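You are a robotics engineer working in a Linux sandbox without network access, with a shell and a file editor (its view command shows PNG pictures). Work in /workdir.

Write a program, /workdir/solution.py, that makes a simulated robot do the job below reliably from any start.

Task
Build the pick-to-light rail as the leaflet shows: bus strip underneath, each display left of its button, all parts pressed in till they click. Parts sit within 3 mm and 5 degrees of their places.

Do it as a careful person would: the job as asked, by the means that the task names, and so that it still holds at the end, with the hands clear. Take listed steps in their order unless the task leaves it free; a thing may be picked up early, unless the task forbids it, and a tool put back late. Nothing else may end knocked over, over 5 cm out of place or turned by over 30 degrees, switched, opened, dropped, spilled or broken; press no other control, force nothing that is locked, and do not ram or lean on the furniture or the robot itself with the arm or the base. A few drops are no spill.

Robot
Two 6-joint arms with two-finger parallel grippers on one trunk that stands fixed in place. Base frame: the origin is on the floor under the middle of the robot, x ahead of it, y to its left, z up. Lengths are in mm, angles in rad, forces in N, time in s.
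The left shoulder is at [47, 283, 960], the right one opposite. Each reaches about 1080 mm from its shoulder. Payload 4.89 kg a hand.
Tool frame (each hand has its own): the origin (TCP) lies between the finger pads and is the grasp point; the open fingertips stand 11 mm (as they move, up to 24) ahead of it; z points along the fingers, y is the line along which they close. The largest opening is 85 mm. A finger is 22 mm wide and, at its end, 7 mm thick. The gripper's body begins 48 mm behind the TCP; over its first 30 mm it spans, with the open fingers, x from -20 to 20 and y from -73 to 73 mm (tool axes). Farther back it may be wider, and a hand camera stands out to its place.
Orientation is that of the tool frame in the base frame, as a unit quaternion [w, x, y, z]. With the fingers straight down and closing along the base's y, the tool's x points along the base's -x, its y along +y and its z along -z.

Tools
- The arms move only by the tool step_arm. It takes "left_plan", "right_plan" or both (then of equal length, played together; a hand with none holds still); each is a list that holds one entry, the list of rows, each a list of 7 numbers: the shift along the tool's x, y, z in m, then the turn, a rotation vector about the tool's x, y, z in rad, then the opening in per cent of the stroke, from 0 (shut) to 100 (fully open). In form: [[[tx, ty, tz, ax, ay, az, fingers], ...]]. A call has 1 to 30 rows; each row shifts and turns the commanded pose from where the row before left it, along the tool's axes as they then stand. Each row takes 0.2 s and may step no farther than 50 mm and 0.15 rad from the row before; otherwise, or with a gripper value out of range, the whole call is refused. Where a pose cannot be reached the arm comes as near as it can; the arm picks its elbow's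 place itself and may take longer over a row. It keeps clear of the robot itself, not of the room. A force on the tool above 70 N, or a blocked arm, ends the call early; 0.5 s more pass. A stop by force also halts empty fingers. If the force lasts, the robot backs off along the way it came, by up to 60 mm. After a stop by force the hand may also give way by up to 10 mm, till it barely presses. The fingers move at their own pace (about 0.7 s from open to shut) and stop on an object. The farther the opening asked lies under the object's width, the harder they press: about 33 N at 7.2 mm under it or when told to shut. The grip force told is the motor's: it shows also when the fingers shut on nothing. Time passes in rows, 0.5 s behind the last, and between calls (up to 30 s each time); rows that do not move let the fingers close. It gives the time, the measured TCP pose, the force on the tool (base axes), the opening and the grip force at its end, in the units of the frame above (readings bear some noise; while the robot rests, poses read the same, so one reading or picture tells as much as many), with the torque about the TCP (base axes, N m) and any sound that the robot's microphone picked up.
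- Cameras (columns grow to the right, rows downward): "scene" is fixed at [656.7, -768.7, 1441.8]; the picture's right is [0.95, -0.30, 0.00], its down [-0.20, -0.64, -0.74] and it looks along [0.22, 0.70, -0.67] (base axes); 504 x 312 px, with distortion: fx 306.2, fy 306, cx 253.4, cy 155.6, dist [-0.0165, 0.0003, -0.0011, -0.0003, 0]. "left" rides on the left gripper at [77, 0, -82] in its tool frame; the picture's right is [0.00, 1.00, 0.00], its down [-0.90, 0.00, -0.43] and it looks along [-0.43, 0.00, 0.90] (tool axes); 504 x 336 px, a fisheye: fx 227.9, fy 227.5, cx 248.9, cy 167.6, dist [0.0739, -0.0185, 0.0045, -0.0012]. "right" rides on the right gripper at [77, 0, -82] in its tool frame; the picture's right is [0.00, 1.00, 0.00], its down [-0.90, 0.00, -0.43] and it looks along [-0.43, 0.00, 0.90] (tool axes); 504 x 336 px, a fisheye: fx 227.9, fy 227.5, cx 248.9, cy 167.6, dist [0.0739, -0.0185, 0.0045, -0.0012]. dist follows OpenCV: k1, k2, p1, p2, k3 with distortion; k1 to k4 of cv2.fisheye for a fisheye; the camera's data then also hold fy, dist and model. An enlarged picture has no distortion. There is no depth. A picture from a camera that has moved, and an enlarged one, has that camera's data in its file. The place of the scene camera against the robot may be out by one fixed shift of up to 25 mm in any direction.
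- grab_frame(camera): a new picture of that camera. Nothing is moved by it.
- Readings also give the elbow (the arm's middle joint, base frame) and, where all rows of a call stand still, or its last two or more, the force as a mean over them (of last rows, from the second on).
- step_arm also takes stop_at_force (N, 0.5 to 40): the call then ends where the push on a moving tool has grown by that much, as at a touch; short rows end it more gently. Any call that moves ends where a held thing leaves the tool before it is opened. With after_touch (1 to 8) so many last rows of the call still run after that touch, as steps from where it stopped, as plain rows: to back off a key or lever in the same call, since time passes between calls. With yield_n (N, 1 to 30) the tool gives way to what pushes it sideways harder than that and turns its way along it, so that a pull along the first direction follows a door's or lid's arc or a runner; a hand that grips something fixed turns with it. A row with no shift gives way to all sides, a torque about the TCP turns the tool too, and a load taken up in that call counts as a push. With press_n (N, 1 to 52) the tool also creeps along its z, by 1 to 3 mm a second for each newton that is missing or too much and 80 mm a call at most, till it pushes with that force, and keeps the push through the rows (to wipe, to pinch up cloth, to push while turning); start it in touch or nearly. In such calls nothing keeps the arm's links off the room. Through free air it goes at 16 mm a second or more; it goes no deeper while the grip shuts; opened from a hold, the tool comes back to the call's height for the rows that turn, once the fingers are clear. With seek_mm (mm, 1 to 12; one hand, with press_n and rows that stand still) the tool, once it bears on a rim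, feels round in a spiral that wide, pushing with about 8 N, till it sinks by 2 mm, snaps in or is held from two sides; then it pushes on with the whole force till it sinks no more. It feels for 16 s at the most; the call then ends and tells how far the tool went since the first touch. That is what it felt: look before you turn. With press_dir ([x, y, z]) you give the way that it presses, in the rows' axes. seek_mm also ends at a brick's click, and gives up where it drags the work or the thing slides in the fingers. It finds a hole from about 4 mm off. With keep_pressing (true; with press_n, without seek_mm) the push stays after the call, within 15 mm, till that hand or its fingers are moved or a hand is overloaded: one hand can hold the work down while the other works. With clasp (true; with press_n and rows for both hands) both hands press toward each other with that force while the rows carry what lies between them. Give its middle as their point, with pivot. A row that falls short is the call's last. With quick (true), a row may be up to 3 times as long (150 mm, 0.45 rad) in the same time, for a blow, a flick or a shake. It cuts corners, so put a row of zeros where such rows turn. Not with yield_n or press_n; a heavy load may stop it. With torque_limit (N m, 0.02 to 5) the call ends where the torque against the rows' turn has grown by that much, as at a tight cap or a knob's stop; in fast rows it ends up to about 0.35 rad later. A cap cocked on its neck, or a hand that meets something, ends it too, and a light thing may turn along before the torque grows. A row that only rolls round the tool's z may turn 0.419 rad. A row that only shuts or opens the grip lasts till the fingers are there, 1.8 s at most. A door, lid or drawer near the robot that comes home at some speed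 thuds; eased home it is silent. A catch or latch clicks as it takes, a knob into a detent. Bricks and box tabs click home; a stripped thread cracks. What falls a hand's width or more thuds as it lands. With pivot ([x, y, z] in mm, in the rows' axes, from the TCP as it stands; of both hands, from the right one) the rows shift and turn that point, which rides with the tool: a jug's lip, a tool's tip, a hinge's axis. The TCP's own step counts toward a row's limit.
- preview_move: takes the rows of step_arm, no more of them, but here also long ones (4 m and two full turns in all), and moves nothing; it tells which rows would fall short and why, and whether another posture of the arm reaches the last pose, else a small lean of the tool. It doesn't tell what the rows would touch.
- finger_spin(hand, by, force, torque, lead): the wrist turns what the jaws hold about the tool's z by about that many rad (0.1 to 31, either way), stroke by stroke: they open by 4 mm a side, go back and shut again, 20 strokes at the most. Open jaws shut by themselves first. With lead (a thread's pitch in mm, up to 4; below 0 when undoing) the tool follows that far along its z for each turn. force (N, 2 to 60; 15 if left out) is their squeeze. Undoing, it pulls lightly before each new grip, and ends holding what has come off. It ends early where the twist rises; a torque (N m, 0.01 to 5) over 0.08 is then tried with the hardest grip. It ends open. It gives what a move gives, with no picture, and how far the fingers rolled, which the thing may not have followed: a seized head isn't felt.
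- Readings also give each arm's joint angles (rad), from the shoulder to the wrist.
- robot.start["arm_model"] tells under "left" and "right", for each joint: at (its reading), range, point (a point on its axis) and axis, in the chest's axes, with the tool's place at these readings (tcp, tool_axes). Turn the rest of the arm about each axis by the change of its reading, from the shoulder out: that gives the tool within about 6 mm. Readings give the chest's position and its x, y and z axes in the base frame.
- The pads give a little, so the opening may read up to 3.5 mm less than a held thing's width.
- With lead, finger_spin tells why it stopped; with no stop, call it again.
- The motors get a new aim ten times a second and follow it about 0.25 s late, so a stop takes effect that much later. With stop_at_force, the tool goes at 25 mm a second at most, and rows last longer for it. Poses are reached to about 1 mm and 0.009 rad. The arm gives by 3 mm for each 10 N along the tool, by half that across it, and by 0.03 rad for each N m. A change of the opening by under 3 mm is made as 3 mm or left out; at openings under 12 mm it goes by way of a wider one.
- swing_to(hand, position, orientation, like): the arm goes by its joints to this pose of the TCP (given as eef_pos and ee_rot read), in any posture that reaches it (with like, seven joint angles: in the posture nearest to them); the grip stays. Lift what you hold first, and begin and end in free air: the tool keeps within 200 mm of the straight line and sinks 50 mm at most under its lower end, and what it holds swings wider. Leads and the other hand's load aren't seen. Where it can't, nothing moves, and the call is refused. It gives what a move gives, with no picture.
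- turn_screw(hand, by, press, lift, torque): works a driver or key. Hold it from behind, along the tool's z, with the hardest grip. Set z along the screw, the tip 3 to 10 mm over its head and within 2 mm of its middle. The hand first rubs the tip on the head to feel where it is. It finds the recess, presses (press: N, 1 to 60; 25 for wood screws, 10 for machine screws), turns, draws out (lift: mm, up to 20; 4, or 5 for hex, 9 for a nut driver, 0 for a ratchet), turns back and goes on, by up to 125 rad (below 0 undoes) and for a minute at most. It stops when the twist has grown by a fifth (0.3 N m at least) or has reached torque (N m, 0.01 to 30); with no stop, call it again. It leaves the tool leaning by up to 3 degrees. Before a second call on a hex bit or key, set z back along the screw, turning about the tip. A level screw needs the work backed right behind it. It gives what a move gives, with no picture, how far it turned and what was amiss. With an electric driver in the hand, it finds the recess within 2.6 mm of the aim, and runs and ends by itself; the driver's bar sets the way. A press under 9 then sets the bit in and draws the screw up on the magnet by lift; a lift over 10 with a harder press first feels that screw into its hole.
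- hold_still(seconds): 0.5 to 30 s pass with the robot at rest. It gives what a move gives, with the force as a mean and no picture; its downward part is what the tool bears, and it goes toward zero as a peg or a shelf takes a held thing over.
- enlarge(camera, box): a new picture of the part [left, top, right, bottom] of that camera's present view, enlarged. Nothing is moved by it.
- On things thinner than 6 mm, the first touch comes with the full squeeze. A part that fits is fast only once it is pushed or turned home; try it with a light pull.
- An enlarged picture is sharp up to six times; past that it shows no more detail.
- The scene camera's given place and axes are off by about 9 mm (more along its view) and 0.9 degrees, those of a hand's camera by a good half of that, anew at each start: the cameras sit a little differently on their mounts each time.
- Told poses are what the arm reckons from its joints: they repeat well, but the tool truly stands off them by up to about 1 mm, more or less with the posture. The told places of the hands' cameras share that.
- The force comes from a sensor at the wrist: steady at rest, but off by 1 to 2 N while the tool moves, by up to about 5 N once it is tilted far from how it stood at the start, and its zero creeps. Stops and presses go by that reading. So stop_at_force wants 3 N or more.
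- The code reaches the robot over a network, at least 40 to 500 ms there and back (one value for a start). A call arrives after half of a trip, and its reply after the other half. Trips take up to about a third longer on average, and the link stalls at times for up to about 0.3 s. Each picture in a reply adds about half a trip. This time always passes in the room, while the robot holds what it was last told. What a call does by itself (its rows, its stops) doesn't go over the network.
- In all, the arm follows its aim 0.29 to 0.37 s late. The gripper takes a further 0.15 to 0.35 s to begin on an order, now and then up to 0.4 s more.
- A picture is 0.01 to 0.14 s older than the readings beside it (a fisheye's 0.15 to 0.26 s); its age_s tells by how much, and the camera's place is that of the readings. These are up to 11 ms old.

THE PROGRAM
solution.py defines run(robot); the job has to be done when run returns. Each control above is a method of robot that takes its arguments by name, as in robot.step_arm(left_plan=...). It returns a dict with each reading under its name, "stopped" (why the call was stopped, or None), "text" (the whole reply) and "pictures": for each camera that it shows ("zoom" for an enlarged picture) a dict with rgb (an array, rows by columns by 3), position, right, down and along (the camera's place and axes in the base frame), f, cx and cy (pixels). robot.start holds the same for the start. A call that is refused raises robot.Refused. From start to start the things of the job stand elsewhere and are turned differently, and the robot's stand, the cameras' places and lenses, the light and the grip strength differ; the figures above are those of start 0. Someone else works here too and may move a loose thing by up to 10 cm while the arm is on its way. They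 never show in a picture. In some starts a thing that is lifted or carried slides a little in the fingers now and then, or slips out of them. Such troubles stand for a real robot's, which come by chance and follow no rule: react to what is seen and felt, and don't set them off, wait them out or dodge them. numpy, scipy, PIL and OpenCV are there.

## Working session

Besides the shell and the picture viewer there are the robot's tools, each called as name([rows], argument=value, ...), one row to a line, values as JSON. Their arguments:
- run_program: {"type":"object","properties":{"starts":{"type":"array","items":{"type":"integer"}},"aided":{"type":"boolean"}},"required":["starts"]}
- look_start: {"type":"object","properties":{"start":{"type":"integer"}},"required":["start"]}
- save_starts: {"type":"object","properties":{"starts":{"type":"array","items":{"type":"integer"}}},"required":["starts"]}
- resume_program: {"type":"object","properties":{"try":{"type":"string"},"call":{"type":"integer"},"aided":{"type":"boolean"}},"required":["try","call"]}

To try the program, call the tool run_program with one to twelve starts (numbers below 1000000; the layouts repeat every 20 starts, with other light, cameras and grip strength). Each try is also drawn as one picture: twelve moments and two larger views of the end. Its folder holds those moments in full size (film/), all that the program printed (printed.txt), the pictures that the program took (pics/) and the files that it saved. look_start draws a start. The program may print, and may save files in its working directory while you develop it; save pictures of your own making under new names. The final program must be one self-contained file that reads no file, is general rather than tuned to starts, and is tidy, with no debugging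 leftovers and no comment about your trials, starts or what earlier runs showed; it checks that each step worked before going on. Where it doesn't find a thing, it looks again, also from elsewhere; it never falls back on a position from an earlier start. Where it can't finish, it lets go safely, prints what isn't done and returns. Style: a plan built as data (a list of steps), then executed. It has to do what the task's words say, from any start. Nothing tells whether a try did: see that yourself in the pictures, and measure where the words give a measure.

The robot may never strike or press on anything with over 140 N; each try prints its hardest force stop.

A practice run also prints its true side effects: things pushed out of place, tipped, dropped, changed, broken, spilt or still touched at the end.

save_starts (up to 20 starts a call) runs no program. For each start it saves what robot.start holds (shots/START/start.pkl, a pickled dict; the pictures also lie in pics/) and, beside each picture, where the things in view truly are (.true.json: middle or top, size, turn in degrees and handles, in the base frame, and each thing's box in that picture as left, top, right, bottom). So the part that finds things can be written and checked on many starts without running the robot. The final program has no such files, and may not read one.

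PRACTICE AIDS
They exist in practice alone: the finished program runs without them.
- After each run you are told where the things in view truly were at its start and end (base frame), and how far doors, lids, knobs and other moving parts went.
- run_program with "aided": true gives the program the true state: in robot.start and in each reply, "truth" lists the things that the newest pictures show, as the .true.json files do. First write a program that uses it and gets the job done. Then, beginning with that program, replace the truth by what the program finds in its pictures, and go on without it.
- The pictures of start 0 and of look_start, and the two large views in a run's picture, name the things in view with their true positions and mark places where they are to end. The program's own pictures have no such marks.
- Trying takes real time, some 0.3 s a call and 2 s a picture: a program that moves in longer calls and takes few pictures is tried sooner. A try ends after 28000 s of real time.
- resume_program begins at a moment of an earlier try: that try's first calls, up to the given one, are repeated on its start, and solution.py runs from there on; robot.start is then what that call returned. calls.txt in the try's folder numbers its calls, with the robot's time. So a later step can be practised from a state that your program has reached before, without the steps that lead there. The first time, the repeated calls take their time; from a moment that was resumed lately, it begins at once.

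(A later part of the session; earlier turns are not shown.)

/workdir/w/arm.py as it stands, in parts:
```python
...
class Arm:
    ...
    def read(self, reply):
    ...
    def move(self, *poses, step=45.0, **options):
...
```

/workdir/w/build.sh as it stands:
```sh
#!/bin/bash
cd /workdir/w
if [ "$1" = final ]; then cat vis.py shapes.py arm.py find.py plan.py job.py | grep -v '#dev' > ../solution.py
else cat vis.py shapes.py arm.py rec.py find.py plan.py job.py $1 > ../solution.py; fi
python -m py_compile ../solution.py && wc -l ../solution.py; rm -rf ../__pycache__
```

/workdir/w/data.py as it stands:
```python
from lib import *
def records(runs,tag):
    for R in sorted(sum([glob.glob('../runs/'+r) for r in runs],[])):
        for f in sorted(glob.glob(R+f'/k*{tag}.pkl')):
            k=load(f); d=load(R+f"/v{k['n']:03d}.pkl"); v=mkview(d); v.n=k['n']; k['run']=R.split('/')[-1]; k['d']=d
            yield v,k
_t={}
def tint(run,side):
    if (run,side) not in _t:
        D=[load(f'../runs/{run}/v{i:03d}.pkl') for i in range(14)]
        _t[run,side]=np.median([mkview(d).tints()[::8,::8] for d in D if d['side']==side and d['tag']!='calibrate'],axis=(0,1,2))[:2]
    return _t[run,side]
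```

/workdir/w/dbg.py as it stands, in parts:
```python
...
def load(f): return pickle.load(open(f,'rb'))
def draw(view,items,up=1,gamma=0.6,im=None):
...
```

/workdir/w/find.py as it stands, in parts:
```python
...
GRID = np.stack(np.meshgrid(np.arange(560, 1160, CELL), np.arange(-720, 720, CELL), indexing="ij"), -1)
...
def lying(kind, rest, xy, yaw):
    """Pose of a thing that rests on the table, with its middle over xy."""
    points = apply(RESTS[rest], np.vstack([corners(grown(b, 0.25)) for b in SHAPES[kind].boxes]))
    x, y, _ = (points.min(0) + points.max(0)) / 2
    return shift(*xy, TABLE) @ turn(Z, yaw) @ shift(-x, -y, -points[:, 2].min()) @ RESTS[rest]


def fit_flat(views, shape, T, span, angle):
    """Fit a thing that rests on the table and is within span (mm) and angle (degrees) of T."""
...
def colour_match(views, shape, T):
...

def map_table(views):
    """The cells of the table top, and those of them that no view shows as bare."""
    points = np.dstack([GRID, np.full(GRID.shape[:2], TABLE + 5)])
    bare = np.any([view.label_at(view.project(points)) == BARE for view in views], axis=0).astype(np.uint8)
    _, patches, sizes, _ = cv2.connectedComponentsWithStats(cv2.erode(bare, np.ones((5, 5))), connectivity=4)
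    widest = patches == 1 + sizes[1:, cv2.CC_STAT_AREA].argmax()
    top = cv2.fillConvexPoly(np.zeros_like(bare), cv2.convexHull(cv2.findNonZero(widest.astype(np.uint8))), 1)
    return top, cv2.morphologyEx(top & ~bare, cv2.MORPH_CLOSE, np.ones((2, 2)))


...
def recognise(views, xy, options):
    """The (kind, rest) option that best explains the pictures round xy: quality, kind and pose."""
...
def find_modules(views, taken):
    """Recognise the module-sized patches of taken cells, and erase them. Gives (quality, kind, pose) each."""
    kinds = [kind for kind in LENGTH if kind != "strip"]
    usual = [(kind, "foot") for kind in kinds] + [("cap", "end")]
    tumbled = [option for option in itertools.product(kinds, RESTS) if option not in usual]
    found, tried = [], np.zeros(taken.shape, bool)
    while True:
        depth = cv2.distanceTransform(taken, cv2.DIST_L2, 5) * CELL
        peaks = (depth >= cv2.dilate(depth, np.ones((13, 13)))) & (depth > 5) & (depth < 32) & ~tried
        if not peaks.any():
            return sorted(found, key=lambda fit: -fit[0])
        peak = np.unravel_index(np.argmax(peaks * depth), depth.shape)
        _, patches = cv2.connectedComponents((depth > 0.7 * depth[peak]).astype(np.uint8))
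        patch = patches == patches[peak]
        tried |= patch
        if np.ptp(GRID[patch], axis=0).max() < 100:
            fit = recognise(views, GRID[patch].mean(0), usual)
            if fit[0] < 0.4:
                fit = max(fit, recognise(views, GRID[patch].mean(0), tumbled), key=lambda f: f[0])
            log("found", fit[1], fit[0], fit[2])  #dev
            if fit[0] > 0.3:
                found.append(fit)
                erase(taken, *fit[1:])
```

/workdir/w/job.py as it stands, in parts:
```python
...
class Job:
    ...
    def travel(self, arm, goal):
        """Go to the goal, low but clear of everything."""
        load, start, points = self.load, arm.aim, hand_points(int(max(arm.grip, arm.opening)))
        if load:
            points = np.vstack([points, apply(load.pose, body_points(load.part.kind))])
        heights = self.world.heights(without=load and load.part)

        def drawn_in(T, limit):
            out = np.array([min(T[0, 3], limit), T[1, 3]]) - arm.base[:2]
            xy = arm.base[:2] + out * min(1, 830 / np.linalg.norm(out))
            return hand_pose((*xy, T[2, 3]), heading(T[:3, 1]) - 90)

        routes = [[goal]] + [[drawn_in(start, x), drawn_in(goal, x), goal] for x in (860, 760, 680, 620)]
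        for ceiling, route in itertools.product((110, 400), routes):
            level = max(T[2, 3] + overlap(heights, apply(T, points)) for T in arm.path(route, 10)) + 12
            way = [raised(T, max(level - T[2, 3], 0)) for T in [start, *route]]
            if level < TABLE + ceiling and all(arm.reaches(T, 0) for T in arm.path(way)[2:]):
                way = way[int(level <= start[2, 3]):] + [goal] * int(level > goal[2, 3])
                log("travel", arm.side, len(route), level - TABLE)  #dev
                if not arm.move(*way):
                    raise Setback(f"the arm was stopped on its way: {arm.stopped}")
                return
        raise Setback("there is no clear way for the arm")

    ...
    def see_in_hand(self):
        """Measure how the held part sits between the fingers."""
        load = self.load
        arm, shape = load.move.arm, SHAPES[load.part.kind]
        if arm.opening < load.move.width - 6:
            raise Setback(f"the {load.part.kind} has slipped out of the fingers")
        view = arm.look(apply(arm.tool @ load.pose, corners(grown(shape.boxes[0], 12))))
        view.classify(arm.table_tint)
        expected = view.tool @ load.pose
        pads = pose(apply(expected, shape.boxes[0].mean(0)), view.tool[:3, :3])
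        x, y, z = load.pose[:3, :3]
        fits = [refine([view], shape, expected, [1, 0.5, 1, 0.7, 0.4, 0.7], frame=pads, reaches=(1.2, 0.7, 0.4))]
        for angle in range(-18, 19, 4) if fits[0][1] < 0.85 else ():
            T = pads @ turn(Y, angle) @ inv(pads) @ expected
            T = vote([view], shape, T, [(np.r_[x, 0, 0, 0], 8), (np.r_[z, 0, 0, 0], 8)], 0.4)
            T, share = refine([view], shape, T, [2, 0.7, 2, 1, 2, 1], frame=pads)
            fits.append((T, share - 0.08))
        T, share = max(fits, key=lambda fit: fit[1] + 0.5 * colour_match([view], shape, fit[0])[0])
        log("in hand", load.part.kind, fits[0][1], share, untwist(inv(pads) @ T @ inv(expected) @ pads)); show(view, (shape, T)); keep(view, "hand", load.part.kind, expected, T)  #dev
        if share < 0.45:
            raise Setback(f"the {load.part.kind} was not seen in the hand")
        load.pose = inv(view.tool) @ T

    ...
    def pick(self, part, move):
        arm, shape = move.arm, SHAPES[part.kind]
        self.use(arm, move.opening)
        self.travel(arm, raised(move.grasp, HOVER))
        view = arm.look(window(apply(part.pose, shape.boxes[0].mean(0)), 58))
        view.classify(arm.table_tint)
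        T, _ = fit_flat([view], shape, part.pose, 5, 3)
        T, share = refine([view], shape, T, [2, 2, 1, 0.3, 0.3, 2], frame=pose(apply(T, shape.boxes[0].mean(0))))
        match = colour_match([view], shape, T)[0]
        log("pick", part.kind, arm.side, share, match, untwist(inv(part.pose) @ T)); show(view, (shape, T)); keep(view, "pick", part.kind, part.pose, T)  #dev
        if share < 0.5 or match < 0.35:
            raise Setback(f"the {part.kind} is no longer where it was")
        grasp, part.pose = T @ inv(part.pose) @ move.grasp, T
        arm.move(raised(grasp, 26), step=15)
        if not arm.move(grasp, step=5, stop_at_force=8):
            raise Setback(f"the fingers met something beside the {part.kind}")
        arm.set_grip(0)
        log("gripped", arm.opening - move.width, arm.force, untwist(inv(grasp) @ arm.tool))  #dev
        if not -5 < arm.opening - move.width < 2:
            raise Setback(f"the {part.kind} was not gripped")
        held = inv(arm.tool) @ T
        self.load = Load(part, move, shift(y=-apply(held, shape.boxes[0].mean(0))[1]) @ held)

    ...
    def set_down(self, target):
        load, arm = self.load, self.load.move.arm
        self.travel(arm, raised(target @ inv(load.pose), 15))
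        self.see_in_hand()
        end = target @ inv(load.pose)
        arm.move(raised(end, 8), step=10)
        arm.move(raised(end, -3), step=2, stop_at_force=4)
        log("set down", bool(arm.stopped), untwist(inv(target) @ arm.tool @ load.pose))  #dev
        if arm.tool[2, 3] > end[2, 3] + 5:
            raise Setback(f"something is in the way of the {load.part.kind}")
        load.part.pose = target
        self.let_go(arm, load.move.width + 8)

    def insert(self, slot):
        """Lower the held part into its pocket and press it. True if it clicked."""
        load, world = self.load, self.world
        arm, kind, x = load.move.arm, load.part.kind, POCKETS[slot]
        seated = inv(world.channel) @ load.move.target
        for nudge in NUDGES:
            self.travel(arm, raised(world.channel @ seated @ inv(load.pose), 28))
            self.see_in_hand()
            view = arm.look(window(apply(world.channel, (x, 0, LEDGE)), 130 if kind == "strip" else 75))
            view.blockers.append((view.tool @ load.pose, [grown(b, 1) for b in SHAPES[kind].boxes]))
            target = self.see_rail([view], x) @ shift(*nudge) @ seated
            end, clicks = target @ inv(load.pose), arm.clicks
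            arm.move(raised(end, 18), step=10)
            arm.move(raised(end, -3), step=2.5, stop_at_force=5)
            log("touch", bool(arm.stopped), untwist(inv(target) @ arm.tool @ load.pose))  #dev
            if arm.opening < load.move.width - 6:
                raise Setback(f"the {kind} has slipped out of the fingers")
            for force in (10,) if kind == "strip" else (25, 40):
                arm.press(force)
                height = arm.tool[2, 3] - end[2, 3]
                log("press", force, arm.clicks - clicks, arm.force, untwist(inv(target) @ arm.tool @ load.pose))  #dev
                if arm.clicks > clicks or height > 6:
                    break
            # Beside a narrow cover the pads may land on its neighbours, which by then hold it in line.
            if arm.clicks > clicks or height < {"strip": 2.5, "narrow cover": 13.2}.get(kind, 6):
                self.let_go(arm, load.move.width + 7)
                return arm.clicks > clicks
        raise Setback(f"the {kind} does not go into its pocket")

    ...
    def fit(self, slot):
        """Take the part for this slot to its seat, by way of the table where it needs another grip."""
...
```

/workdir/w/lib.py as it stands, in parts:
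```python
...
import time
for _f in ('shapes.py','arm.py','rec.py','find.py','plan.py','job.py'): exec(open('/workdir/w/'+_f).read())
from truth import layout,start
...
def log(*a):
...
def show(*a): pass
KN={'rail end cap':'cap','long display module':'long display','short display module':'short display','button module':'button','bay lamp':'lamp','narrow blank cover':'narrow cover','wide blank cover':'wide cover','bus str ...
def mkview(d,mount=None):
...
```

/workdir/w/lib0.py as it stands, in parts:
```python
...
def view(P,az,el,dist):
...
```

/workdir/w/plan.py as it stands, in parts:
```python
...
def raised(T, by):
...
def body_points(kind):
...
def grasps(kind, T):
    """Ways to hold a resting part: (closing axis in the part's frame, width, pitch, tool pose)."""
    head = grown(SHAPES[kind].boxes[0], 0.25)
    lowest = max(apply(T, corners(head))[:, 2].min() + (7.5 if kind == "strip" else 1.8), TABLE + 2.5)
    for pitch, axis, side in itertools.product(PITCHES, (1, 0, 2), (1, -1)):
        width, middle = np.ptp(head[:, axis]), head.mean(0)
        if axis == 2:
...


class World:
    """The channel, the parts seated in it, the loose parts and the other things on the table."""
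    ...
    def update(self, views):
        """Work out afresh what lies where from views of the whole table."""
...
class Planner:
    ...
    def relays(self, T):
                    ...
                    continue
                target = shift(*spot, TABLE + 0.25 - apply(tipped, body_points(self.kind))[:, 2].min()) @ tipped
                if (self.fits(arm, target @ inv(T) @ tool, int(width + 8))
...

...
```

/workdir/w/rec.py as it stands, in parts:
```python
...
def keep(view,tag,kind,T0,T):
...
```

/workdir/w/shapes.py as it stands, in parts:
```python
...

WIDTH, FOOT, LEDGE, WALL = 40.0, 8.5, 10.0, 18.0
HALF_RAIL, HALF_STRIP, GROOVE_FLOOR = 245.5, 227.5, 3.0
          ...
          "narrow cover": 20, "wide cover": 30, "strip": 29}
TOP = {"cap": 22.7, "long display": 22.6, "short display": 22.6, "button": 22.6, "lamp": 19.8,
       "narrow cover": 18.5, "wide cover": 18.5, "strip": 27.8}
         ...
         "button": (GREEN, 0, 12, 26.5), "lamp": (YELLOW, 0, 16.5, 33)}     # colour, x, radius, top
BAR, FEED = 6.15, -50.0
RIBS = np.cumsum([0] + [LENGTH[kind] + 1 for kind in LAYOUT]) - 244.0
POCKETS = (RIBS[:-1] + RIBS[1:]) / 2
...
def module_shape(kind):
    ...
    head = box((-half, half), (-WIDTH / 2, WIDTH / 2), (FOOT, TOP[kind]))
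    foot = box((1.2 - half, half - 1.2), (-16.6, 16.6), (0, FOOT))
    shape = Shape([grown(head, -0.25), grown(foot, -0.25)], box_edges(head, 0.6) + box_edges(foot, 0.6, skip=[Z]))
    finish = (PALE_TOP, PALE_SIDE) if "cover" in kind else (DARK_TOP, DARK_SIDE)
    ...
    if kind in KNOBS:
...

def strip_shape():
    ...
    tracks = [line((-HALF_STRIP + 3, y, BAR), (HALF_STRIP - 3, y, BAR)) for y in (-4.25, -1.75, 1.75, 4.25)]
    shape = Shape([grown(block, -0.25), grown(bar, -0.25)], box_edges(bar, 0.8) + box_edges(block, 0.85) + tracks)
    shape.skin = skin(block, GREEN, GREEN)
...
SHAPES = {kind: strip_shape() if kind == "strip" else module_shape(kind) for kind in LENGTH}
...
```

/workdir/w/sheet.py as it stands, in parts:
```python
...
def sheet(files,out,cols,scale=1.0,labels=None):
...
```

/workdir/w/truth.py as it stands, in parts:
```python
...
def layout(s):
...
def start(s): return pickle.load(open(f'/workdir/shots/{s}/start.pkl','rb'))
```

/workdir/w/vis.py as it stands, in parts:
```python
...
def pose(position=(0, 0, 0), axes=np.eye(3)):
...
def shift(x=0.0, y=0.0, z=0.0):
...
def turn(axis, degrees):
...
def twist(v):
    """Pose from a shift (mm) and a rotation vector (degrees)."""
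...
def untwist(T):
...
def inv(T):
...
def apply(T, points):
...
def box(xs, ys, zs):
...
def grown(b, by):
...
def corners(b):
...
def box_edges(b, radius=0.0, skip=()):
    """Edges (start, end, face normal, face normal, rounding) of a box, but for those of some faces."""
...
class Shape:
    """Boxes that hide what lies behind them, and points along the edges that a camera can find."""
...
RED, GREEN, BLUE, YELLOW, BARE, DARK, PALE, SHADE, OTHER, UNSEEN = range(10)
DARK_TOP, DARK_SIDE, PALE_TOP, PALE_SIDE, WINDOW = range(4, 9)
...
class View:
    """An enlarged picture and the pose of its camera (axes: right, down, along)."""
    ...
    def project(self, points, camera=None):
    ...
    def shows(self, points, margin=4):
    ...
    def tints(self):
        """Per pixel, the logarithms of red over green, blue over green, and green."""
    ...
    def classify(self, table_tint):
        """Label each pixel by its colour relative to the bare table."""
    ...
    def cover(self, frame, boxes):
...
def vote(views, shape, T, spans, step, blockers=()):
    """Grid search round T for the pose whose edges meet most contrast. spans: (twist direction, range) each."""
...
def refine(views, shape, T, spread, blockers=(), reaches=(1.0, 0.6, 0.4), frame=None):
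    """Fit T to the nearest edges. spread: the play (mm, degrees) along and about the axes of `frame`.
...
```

View /workdir/w/a.png

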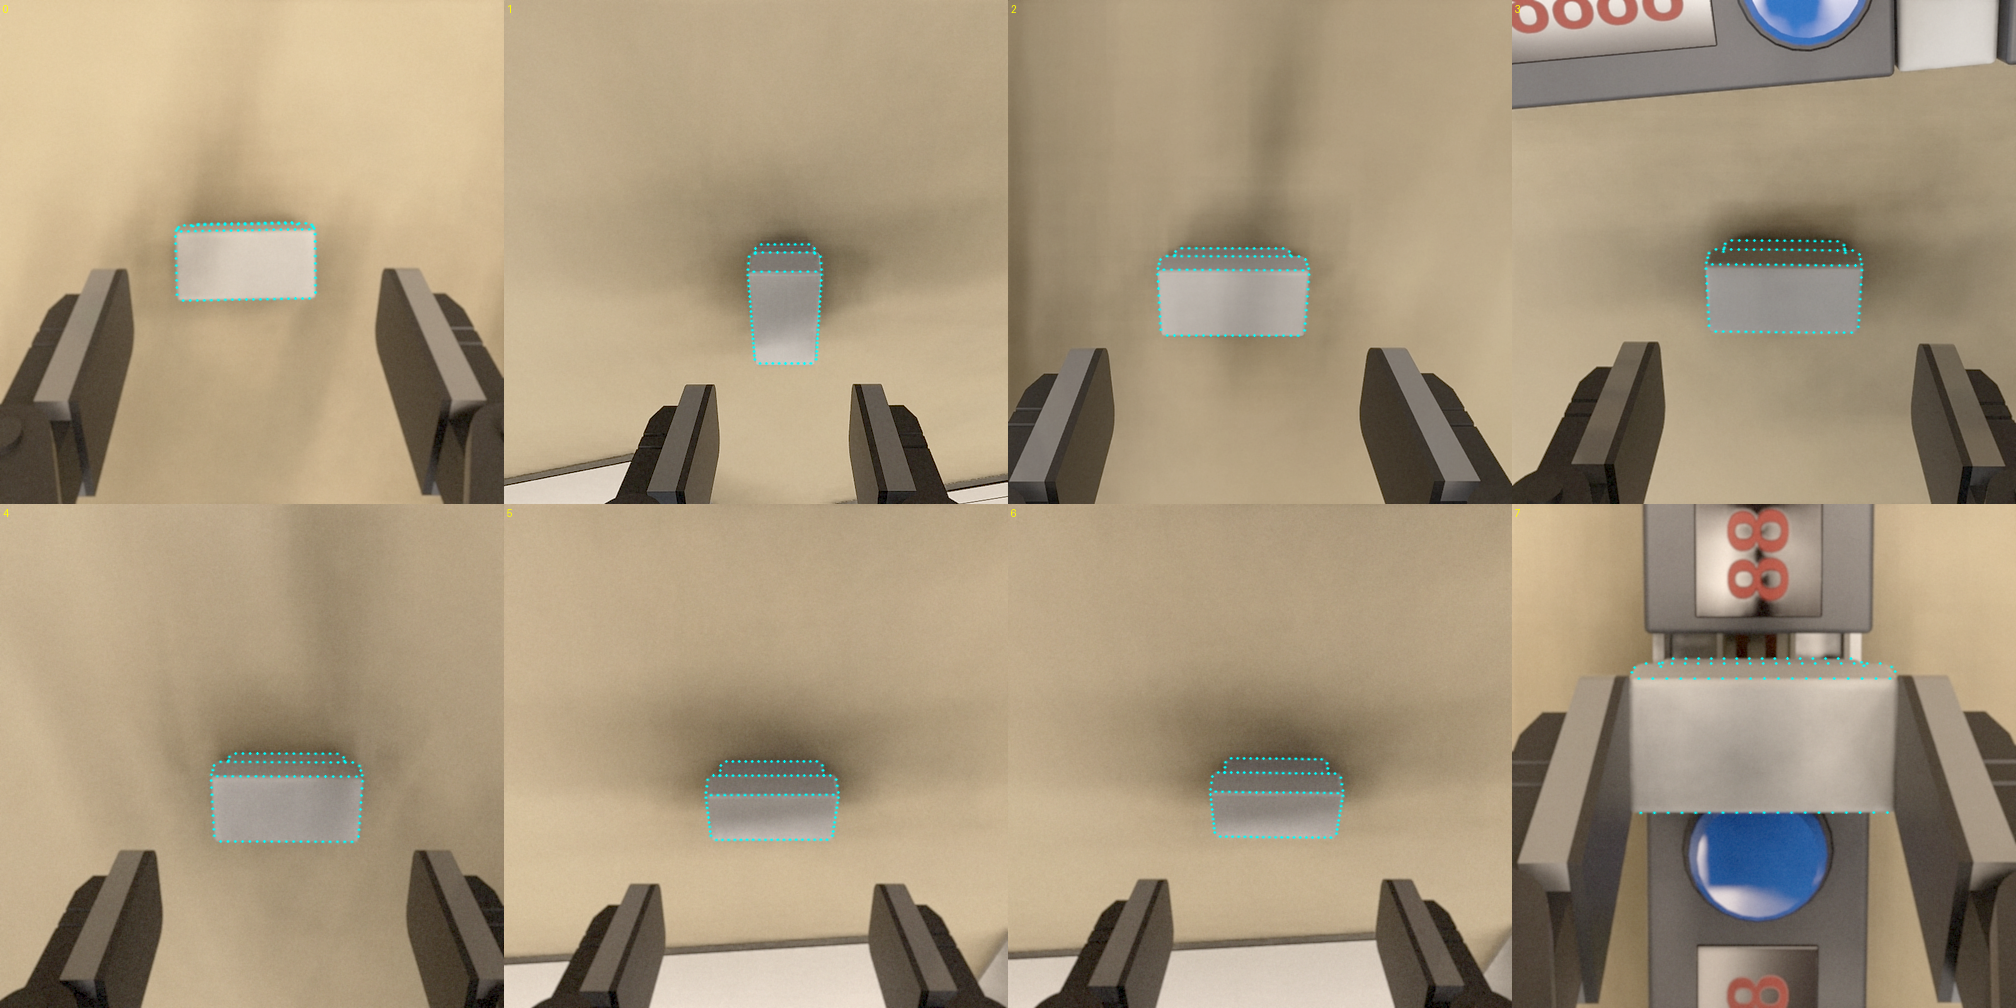

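```bash
cd /workdir/w && python - <<'E'
s=open('shapes.py').read()
s=s.replace('WIDTH, FOOT, LEDGE, WALL = 40.0, 8.5,','WIDTH, FOOT, LEDGE, WALL = 40.0, 8.0,')
s=s.replace('"cap": 22.7, "long display": 22.6, "short display": 22.6, "button": 22.6, "lamp": 19.8,','"cap": 22.8, "long display": 22.8, "short display": 22.8, "button": 22.8, "lamp": 20.0,')
s=s.replace('foot = box((1.2 - half, half - 1.2), (-16.6, 16.6), (0, FOOT))','foot = box((1 - half, half - 1), (-16.55, 16.55), (0, FOOT))')
s=s.replace('box_edges(head, 0.6) + box_edges(foot, 0.6, skip=[Z])','box_edges(head, 0.8) + box_edges(foot, 0.8, skip=[Z])')
open('shapes.py','w').write(s)
E
cat > t.py <<'E'
from data import *
import collections
old=View.classify
def local(self, table_tint, sig=30):
        red, blue, light = np.moveaxis(self.tints() - (*table_tint, 0), 2, 0)
        tan = (np.abs(red) < 0.07) & (np.abs(blue) < 0.12)
        light -= np.percentile(light[tan] if tan.any() else light, 60)
        smooth = np.hypot(*np.gradient(light)) < 0.04
        bare = tan & smooth & (light > -0.8)
        light -= cv2.blur(light * bare, (sig,sig)) / (cv2.blur(bare*1.0, (sig,sig)) + 0.05)
        rules = {RED: red > 0.45, GREEN: (red < -0.35) & (blue < 0.05), BLUE: blue > 0.55, YELLOW: blue < -0.5,
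                 BARE: bare, DARK: (light < TH) & (blue > 0.13), SHADE: light < TH, PALE: blue > 0.15}
        self.labels = np.select(list(rules.values()), list(rules), OTHER).astype(np.uint8)
        self.labels[[0, -1]] = self.labels[:, [0, -1]] = UNSEEN
        for frame, boxes in self.blockers: self.cover(frame, boxes)
out=collections.defaultdict(list)
for v,k in records(['017*'],'pick'):
    S=SHAPES[k['kind']]; T,sh=refine([v],S,k['T'],[2,2,1,.3,.3,2],frame=pose(apply(k['T'],S.boxes[0].mean(0))))
    if sh<.5: continue
    t=tint(k['run'],k['d']['side']); r=[sh]
    old(v,t); r.append(colour_match([v],S,T)[0])
    for sig,TH in((121,-.3),(121,-.22),(201,-.25)):
        local(v,t,sig); r.append(colour_match([v],S,T)[0])
    out[k['kind']].append(r)
for k,r in out.items(): print(k,len(r),np.min(r,0),np.median(r,0))
E
python t.py
```

```text
strip 4 [0.92 0.79 0.79 0.79 0.79] [0.95 0.89 0.89 0.89 0.89]
long display 5 [0.9  0.89 0.89 0.89 0.89] [0.95 0.91 0.91 0.91 0.91]
short display 8 [0.9  0.86 0.86 0.86 0.86] [0.94 0.89 0.89 0.89 0.89]
lamp 5 [0.76 0.53 0.55 0.54 0.54] [0.87 0.62 0.63 0.63 0.62]
button 9 [0.78 0.89 0.83 0.89 0.89] [0.9 0.9 0.9 0.9 0.9]
cap 24 [0.54 0.53 0.64 0.65 0.65] [0.86 0.86 0.86 0.86 0.86]
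wide cover 8 [0.69 0.6  0.91 0.8  0.87] [0.78 0.93 0.98 0.98 0.97]
narrow cover 14 [ 0.7  -0.06  0.55  0.07  0.71] [0.79 0.85 0.87 0.87 0.87]
```

```bash
cd /workdir/w && python - <<'E'
s=open('vis.py').read()
s=s.replace('''        smooth = np.hypot(*np.gradient(light)) < 0.04
        rules = {RED: red > 0.45, GREEN: (red < -0.35) & (blue < 0.05), BLUE: blue > 0.55, YELLOW: blue < -0.5,
                 BARE: tan & smooth & (light > -0.8), DARK: (light < -0.3) & (blue > 0.13), SHADE: light < -0.3,
                 PALE: blue > 0.15}
''','''        bare = tan & (np.hypot(*np.gradient(light)) < 0.04) & (light > -0.8)
        light -= cv2.blur(light * bare, (141, 141)) / (cv2.blur(1.0 * bare, (141, 141)) + 0.05)
        rules = {RED: red > 0.45, GREEN: (red < -0.35) & (blue < 0.05), BLUE: blue > 0.55, YELLOW: blue < -0.5,
                 BARE: bare, DARK: (light < -0.3) & (blue > 0.13), SHADE: light < -0.3, PALE: blue > 0.15}
''')
open('vis.py','w').write(s)
s=open('find.py').read()
s=s.replace('''def map_table(views):''','''def fit_held(view, shape, expected):
    """Pose of a held part that may have slid or turned between the pads, and the share of its edges found."""
    pads = pose(apply(expected, shape.boxes[0].mean(0)), view.tool[:3, :3])
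    x, _, z = (inv(view.tool) @ expected)[:3, :3]
    fits = [refine([view], shape, expected, [1, 0.5, 1, 0.7, 0.4, 0.7], frame=pads, reaches=(1.2, 0.7, 0.4))]
    for angle, (across, down) in itertools.product((0, -4, 4, -8, 8, -13, 13), ((1.5, 7), (7, 9))) if fits[0][1] < 0.9 else ():
        T = pads @ shift(z=3) @ turn(Y, angle) @ inv(pads) @ expected
        T = vote([view], shape, T, [(np.r_[x, 0, 0, 0], across), (np.r_[z, 0, 0, 0], down)], 0.4)
        fits.append(refine([view], shape, T, [1, 0.5, 1, 0.7, 1.5, 0.7], frame=pads))

    def merit(fit):
        slide = np.abs(untwist(inv(pads) @ fit[0] @ inv(expected) @ pads))
        return fit[1] + 0.5 * colour_match([view], shape, fit[0])[0] - slide @ (0.03, 0, 0.02, 0, 0.02, 0)

    return max(fits, key=merit)


def map_table(views):''')
open('find.py','w').write(s)
E
cat > th.py <<'E'
from data import *
import sys
rng=np.random.default_rng(0); ims=[];lab=[]
for v,k in records(sys.argv[1:],'hand'):
    S=SHAPES[k['kind']]; v.classify(tint(k['run'],k['d']['side'])); E=k['T0']
    pads=pose(apply(E,S.boxes[0].mean(0)),v.tool[:3,:3]); rel=lambda A,B:untwist(inv(pads)@A@inv(B)@pads)
    T,sh=fit_held(v,S,E); d=rel(T,E); errs=[]
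    for it in range(2):
        g=v.tool[:3,:3].T@-Z if it else Z
        sl=np.r_[g*rng.uniform(2,7),0,rng.normal()*2.5,0]
        T2,s2=fit_held(v,S,pads@inv(twist(sl))@inv(pads)@T); errs.append(rel(T2,T)[[0,2,4]])
    bad=np.abs(np.array(errs)/[1,2,3]).max()>1
    if sh<.72 or np.abs(d).max()>1.5 or bad:
        print(k['run'],k['n'],k['kind'],round(sh,2),d,*errs,'BAD'*int(bad),'pitch',round(np.degrees(np.arcsin((v.tool[:3,:3].T@E[:3,2])[0]))))
        if np.abs(d).max()>1.5: ims.append(draw(v,[(S,T)])); lab.append(k['run']+' '+str(k['n']))
if ims: sheet(ims,f'h{sys.argv[1][-1]}.png',4,labels=lab)
E
python th.py 017_start0 017_start11 > o1.txt & python th.py 017_start2 017_start7; wait; cat o1.txt
```

```text
017_start2 27 short display 0.99 [-0.28 -0.03  6.37  0.12 -2.24 -0.15] [ 0.07 -0.14  0.17] [-0.01  0.02 -0.03]  pitch 0
017_start2 56 cap 1.0 [-1.26 -0.01  0.64 -0.03  1.45  0.04] [ 0.41 -0.54  0.16] [ 3.13 -3.63  0.37] BAD pitch 52
017_start2 75 cap 0.9 [-0.56  0.01  0.12 -0.06  2.77  0.08] [ 0.07 -0.09 -0.03] [-0.13  0.14 -0.23]  pitch 70
017_start2 83 wide cover 0.93 [-0.27  0.13  3.69 -0.08 -3.48 -0.04] [ 0.21 -0.28  0.29] [ 0.05 -0.06  0.02]  pitch 0
017_start2 87 wide cover 0.96 [-0.25  0.03  0.03 -0.06 -1.62  0.08] [-0.26  0.28 -0.52] [-0.26  0.29 -0.48]  pitch 10
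017_start2 91 narrow cover 0.99 [-0.27  0.02 -0.08  0.19  3.09 -0.28] [-0.04  0.1  -0.66] [ 0.24 -0.29  0.23]  pitch 0
017_start2 96 narrow cover 0.95 [-0.18  0.04 -0.15 -0.05  2.6   0.04] [-0.05  0.1  -0.43] [-0.16  0.22 -0.01]  pitch 0
017_start7 56 cap 0.78 [-1.02 -0.14  0.35 -0.05 -0.25  0.18] [ 0.14 -0.68 -3.38] [ 3.27 -5.02  2.67] BAD pitch 52
017_start7 71 cap 0.85 [-1.16 -0.    0.16  0.13 -4.18 -0.18] [-3.    3.57 -0.98] [-0.19  0.24 -0.29] BAD pitch 52
017_start7 73 cap 0.87 [ 0.06  0.03  0.79  0.03 -0.02 -0.11] [-0.44  0.52  3.72] [-0.16  0.21  0.24] BAD pitch 0
017_start7 77 cap 0.85 [-0.27  0.01 -0.61  0.1  -4.01 -0.11] [-0.35  0.47 -0.13] [ 2.91 -4.45  2.88] BAD pitch 52
017_start7 83 wide cover 0.94 [-0.33  0.03 -0.17 -0.05  1.84  0.09] [ 0.19 -0.25  0.26] [ 0.03 -0.04  0.13]  pitch 0
017_start7 87 wide cover 0.95 [ 0.1   0.11 -0.93 -0.36  2.15  0.47] [ 0.03 -0.02  0.02] [ 0.09 -0.12  0.12]  pitch 0
017_start0 44 lamp 0.91 [-0.37  0.03  4.84  0.01  0.09 -0.12] [ 0.01 -0.01  0.06] [ 0.22  0.24 -1.53]  pitch 0
017_start0 73 cap 0.87 [ 0.17  0.03  0.33  0.08  0.13 -0.06] [ 0.84 -1.35  3.11] [-0.44  0.85 -2.8 ] BAD pitch 90
017_start0 75 cap 1.0 [-0.76 -0.    2.19  0.06 13.   -0.07] [-0.08  0.15  0.26] [0.03 0.2  2.05]  pitch 52
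017_start0 94 cap 0.78 [-1.32  0.01  1.6  -0.08 -1.    0.09] [ 0.04 -0.06 -0.01] [ 3.15 -4.95  2.98] BAD pitch 52
017_start0 109 cap 0.77 [-0.74  0.06  0.56  0.   -0.16 -0.07] [-0.18 -0.65  2.14] [ 2.73 -4.11  2.5 ] BAD pitch 52
017_start0 111 cap 0.99 [-0.18  0.05  0.21  0.13  0.09  0.1 ] [ 0.61 -0.65 -1.93] [-0.51  0.59  3.14] BAD pitch 0
017_start0 119 wide cover 0.9 [ 0.14 -0.02 -0.47  0.04 -0.27 -0.01] [-0.48  0.35 -3.01] [ 0.69 -0.78 -3.32] BAD pitch 30
017_start0 136 narrow cover 0.88 [ 0.64 -0.21 -0.9  -0.06 -1.8   0.15] [-0.08  0.13  0.39] [ 0.18 -0.22  0.13]  pitch 20
017_start11 47 cap 0.78 [-0.9  -0.02  0.    0.03 -3.86 -0.06] [-0.28  0.36 -0.05] [ 3.25 -4.5   6.56] BAD pitch 52
017_start11 53 cap 0.8 [-0.79 -0.02  0.38  0.02 -3.93 -0.05] [-1.21  1.77 -2.57] [ 2.86 -3.88  6.16] BAD pitch 52
017_start11 63 wide cover 0.96 [ 0.23  0.04 -1.04 -0.    2.43  0.06] [-0.08  0.12 -0.31] [-0.11  0.16 -0.29]  pitch 0
017_start11 67 narrow cover 0.93 [-0.53 -0.03  0.77  0.15  3.14 -0.01] [ 0.35 -0.78 -0.38] [ 0.24 -0.52 -0.24]  pitch -20
017_start11 69 narrow cover 0.99 [-0.58 -0.02 -0.51  0.11  3.08 -0.14] [ 0.4  -0.49  0.4 ] [ 0.01  0.   -0.29]  pitch 0
017_start11 74 narrow cover 1.0 [-0.45  0.05 -0.49  0.01  2.95 -0.  ] [ 0.05 -0.07 -0.15] [ 0.07 -0.1  -0.14]  pitch 0
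```

```bash
cd /workdir/w && python - <<'E'
s=open('shapes.py').read()
s=s.replace('''    shape = Shape([grown(head, -0.25), grown(foot, -0.25)], box_edges(head, 0.8) + box_edges(foot, 0.8, skip=[Z]))
    finish = (PALE_TOP, PALE_SIDE) if "cover" in kind else (DARK_TOP, DARK_SIDE)
''','''    pale = "cover" in kind
    # Light and shade on the rounded edges make a pale head look a little longer and flatter.
    seen = head + pale * np.array([[-0.25, 0, 0.6], [0.25, 0, -0.3]])
    shape = Shape([grown(head, -INSET), grown(foot, -INSET)], box_edges(seen, 0.8) + box_edges(foot, 0.8, skip=[Z]))
    finish = (PALE_TOP, PALE_SIDE) if pale else (DARK_TOP, DARK_SIDE)
''')
s=s.replace('[grown(block, -0.25), grown(bar, -0.25)]','[grown(block, -INSET), grown(bar, -INSET)]')
s=s.replace('BAR, FEED = 6.15, -50.0','BAR, FEED = 6.15, -50.0\nINSET = 0.4     # a shape\'s boxes lie this far inside its faces')
open('shapes.py','w').write(s)
s=open('find.py').read()
s=s.replace('corners(grown(b, 0.25))','corners(grown(b, INSET))')
s=s.replace('''        slide = np.abs(untwist(inv(pads) @ fit[0] @ inv(expected) @ pads))
        return fit[1] + 0.5 * colour_match([view], shape, fit[0])[0] - slide @ (0.03, 0, 0.02, 0, 0.02, 0)''','''        across, _, down, _, angle, _ = untwist(inv(pads) @ fit[0] @ inv(expected) @ pads)
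        unlikely = 0.03 * abs(across) + max(0.02 * down, -0.06 * down) + (angle / 20) ** 2
        return fit[1] + 0.5 * colour_match([view], shape, fit[0])[0] - unlikely''')
s=s.replace('(0, -4, 4, -8, 8, -13, 13)','(0, -4, 4, -8, 8)')
open('find.py','w').write(s)
s=open('plan.py').read()
s=s.replace('head = grown(SHAPES[kind].boxes[0], 0.25)','head = grown(SHAPES[kind].boxes[0], INSET)').replace('TABLE + 0.25 - apply','TABLE + INSET - apply')
open('plan.py','w').write(s)
E
python th.py 017_start0 017_start11 > o1.txt & python th.py 017_start2 017_start7; wait; cat o1.txt
```

```text
017_start2 27 short display 0.99 [-0.28 -0.03  6.37  0.12 -2.24 -0.15] [ 0.07 -0.14  0.17] [-0.01  0.02 -0.03]  pitch 0
017_start2 56 cap 0.99 [-1.26  0.    0.63 -0.03  1.44  0.04] [ 0.11 -0.14  0.09] [ 3.12 -3.61  0.37] BAD pitch 52
017_start2 75 cap 0.9 [-0.56  0.01  0.12 -0.06  2.77  0.08] [ 0.07 -0.09 -0.03] [-0.13  0.14 -0.23]  pitch 70
017_start2 77 cap 0.9 [ 0.17  0.12  1.57 -0.04  4.59  0.09] [-0.    0.06  0.53] [-1.56  2.63 -0.45] BAD pitch -45
017_start2 83 wide cover 1.0 [ 0.08  0.15  3.04  0.02 -1.71  0.04] [-0.03  0.04 -0.07] [ 0.15 -0.22  0.18]  pitch 0
017_start7 56 cap 0.78 [-1.02 -0.14  0.35 -0.05 -0.25  0.18] [-0.56  0.78 -0.51] [ 3.31 -5.09  2.65] BAD pitch 52
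017_start7 71 cap 0.82 [-1.16 -0.01  0.16  0.13 -4.18 -0.18] [-3.01  3.59 -0.95] [-0.13  0.15 -0.29] BAD pitch 52
017_start7 73 cap 0.87 [ 0.06  0.03  0.79  0.03 -0.02 -0.11] [-0.44  0.52  3.72] [-0.16  0.21  0.24] BAD pitch 0
017_start7 77 cap 0.82 [-0.26  0.04 -0.62  0.08 -4.01 -0.12] [ 0.02 -0.07 -0.22] [-2.81  3.4  -0.69] BAD pitch 52
017_start7 91 narrow cover 0.95 [ 0.45  0.   -0.04  0.05 -0.53 -0.09] [-0.9   1.24 -1.07] [-1.06  1.45 -1.13] BAD pitch -20
017_start0 44 lamp 0.91 [-0.37  0.03  4.84  0.01  0.09 -0.12] [ 0.01 -0.01  0.06] [-0.12  0.32  0.36]  pitch 0
017_start0 73 cap 0.9 [-0.33 -0.01  1.24  0.03 -2.73 -0.05] [ 0.15 -0.23  0.47] [ 0.11 -0.18  0.45]  pitch 90
017_start0 75 cap 0.76 [-1.16 -0.05  0.29 -0.03 -3.24  0.02] [-0.16 -0.32  4.94] [ 2.79 -3.78  5.31] BAD pitch 52
017_start0 94 cap 0.78 [-1.32  0.01  1.6  -0.08 -1.    0.09] [ 0.04 -0.06 -0.01] [ 3.11 -4.89  2.96] BAD pitch 52
017_start0 109 cap 0.77 [-0.74  0.06  0.56  0.   -0.16 -0.07] [-0.18 -0.65  2.14] [ 2.73 -4.11  2.5 ] BAD pitch 52
017_start0 119 wide cover 0.89 [-0.2   0.06  0.08  0.04 -0.03 -0.01] [ 0.06 -0.08 -3.11] [ 0.16 -0.18 -2.94] BAD pitch 30
017_start11 47 cap 0.72 [-0.9  -0.04  0.    0.02 -3.87 -0.07] [-0.03  0.05  0.01] [ 0.95 -1.85 -2.95]  pitch 52
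017_start11 53 cap 0.78 [-0.66 -0.06  0.21  0.04 -3.9  -0.04] [ 0.01 -0.    0.12] [ 2.85 -3.84  6.15] BAD pitch 52
017_start11 59 wide cover 0.89 [-0.29  0.1  -0.03 -0.09 -1.77 -0.11] [-0.06 -0.06  0.45] [ 0.26 -0.73  1.64]  pitch -20
017_start11 67 narrow cover 0.93 [-1.37  0.05  2.06  0.   -0.04  0.  ] [ 0.34 -1.24 -1.48] [ 0.15 -0.32  0.07]  pitch -20
```

```bash
cd /workdir/w && python - <<'E'
s=open('job.py').read()
a=s.index('        expected = view.tool @ load.pose\n'); b=s.index('        if share < 0.45:')
s=s[:a]+'''        T, share = fit_held(view, shape, view.tool @ load.pose)
        E = view.tool @ load.pose; pads = pose(apply(E, shape.boxes[0].mean(0)), view.tool[:3, :3]); log("in hand", load.part.kind, share, untwist(inv(pads) @ T @ inv(E) @ pads)); show(view, (shape, T)); keep(view, "hand", load.part.kind, E, T)  #dev
'''+s[b:]
s=s.replace('fit_flat([view], shape, part.pose, 5, 3)','fit_flat([view], shape, part.pose, 8, 4)').replace('match < 0.35','match < 0.2')
s=s.replace('arm.move(raised(end, -3), step=2, stop_at_force=4)','arm.move(raised(end, -7), step=2, stop_at_force=4)')
s=s.replace('''for force in (10,) if kind == "strip" else (25, 40):''','''for force in {"strip": (10,), "narrow cover": (25,)}.get(kind, (25, 40)):''')
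s=s.replace('''                if not arm.move(*way):
''','''                if not arm.move(*way):
                    log("stopped at", start, arm.tool, goal, arm.opening)  #dev
''')
open('job.py','w').write(s)
s=open('find.py').read()
s=s.replace('''            if fit[0] < 0.4:
                fit = max(fit, recognise(views, GRID[patch].mean(0), tumbled), key=lambda f: f[0])''','''            if fit[0] < 0.6 and (other := recognise(views, GRID[patch].mean(0), tumbled))[0] > fit[0] + 0.08:
                fit = other''')
open('find.py','w').write(s)
E
cat > ts.py <<'E'
from lib import *
import sys
M=load('mounts.pkl')
def surveys(run):
    D=[load(f) for f in sorted(glob.glob(f'../runs/{run}/v*.pkl'))]; s=int(run.split('start')[1])
    if run.startswith('010'):
        yield 0,[(d,M[s,d['side']]) for i,d in enumerate(D) if i not in(4,11)]; return
    cur=[]; mounts={d['side']:d['mount'] for d in D}
    for i,d in enumerate(D):
        if d['tag']=='survey': cur.append((d,mounts[d['side']]))
        if len(cur)==12: yield i,cur; cur=[]
def views_of(cur):
    V=[]
    for side in('left','right'):
        W=[mkview(d,m) for d,m in cur if d['side']==side]
        tint=np.median([v.tints()[::8,::8] for v in W],axis=(0,1,2))[:2]
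        for v in W: v.classify(tint)
        V+=W
    return V
if __name__=='__main__':
  import lib
  for run in sys.argv[1:]:
    s=int(run.split('start')[1]); i,cur=next(surveys(run)); V=views_of(cur); w=World([]); got=[]
    lib.log=lambda *a: got.append(a); t0=time.time(); w.update(V)
    L=layout(s%20); out=[]
    for _,kind,q,T in [g for g in got if g[0]=='found']:
        c=apply(T,body_points(kind)).mean(0); t=min(L,key=lambda t:np.linalg.norm(t['centre'][:2]-c[:2]))
        ok=KN[t['name']]==kind and np.linalg.norm(t['centre'][:2]-c[:2])<6 and abs(T[2,2]-(kind!='cap'))<.1
        if not ok or q<.6: out.append(f"{'' if ok else 'FALSE '}{kind} {q:.2f}"+('' if ok else f' {c[:2].round()}'))
    print(run,len(w.loose),[round(g[2],2) for g in got if g[0]!='found'],out,round(time.time()-t0),flush=True)
E
./build.sh; python ts.py 010_start{0,1,2,3,4,5} 017_start{0,2} > o1.txt & python ts.py 010_start{6,7,8,9,10,11} 017_start{7,11}; wait; cat o1.txt; cd ..; grep -A1 -h "channel <" runs/017_start{2,7}/log.txt | grep -c .; grep "move button 6\|move cap 0" runs/017_start2/log.txt;  grep "move lamp" runs/017_start7/log.txt
```

```text
1267 ../solution.py
010_start6 13 [0.87, np.float64(0.82)] ['lamp 0.49', 'wide cover 0.53', 'narrow cover 0.60'] 32
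010_start7 13 [0.95, np.float64(0.93)] [] 17
010_start8 13 [0.83, np.float64(0.84)] ['button 0.55', 'lamp 0.42', 'wide cover 0.52'] 36
010_start9 13 [0.75, np.float64(0.79)] ['short display 0.49', 'lamp 0.54', 'wide cover 0.45', 'narrow cover 0.57', 'FALSE wide cover 0.15 [1164.   71.]'] 50
010_start10 13 [0.94, np.float64(0.9)] ['lamp 0.55'] 24
010_start11 13 [0.97, np.float64(0.9)] ['lamp 0.54'] 18
017_start7 13 [0.92, np.float64(0.92)] ['lamp 0.59'] 18
017_start11 13 [0.96, np.float64(0.89)] ['lamp 0.50'] 21
010_start0 13 [0.91, np.float64(0.87)] ['lamp 0.53', 'narrow cover 0.39', 'narrow cover 0.60'] 34
010_start1 13 [0.91, np.float64(0.87)] ['lamp 0.58', 'button 0.45', 'wide cover 0.54', 'narrow cover 0.55'] 40
010_start2 13 [0.85, np.float64(0.84)] ['short display 0.57', 'lamp 0.58'] 20
010_start3 13 [0.9, np.float64(0.86)] ['button 0.48', 'lamp 0.45', 'cap 0.60', 'FALSE long display 0.03 [ 766. -529.]', 'FALSE long display 0.25 [1174. -392.]'] 38
010_start4 13 [0.93, np.float64(0.84)] ['lamp 0.56', 'narrow cover 0.59'] 29
010_start5 12 [0.94, np.float64(0.88)] ['short display 0.56', 'lamp 0.53', 'button 0.47'] 36
017_start0 13 [0.91, np.float64(0.86)] ['lamp 0.52', 'narrow cover 0.39'] 24
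017_start2 13 [0.84, np.float64(0.82)] ['short display 0.53'] 15
29
 185.7 v033 move button 6 right True 54 <937.1 -223.4 773.1|7.9 0.0 0.0> <811.0 -8.4 750.0|88.5 0.0 0.0>
 218.6 v046 move button 6 right True 54 <972.0 -180.2 774.2|4.6 -10.0 0.0> <811.5 -6.8 750.0|88.6 -0.0 -0.0>
 289.0 v054 move cap 0 left False 54 <941.7 124.4 766.0|-72.7 -38.0 0.0> <656.0 -112.0 740.0|-117.7 0.0 -0.0>
 315.8 v056 move cap 0 left True 54 <658.1 -108.0 773.1|62.3 0.0 0.0> <817.2 242.6 750.0|-91.4 0.0 0.0>
 361.9 v069 move cap 0 left True 54 <696.9 13.3 773.1|60.6 0.0 0.0> <816.8 244.3 750.0|88.8 -0.0 -0.0>
 159.4 v029 move lamp 11 left True 54 <932.1 303.9 773.1|14.2 0.0 0.0> <835.8 61.9 750.0|-85.5 0.0 0.0>
 187.5 v042 move lamp 11 left True 54 <974.2 246.4 774.2|-170.1 10.0 0.0> <836.5 62.1 750.0|94.5 0.0 -0.0>
```

```bash
cd /workdir/w && cat > t.py <<'E'
from ts import *
i,cur=next(surveys('010_start5')); V=views_of(cur); top,taken=map_table(V)
ims=[]
for v in V:
    if v.shows([1064,81,750],10):
        u=v.project(np.array([1064,81,750.])).astype(int); im=cv2.getRectSubPix(v.rgb.astype(np.uint8),(168,168),tuple(map(float,u))); ims.append(cv2.resize(im,None,fx=3,fy=3,interpolation=cv2.INTER_CUBIC))
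m=(top*100+taken*155).astype(np.uint8)[::-1,::-1]
ims.append(np.dstack([cv2.resize(m[:168,250:418],None,fx=3,fy=3,interpolation=cv2.INTER_NEAREST)]*3))
ims.append(np.dstack([cv2.resize(m,None,fx=.7,fy=.7)]*3))
ims.append(start(5)['pictures']['scene']['rgb'])
sheet(ims,'a.png',3)
E
python t.py
```

```text
(no output)
```

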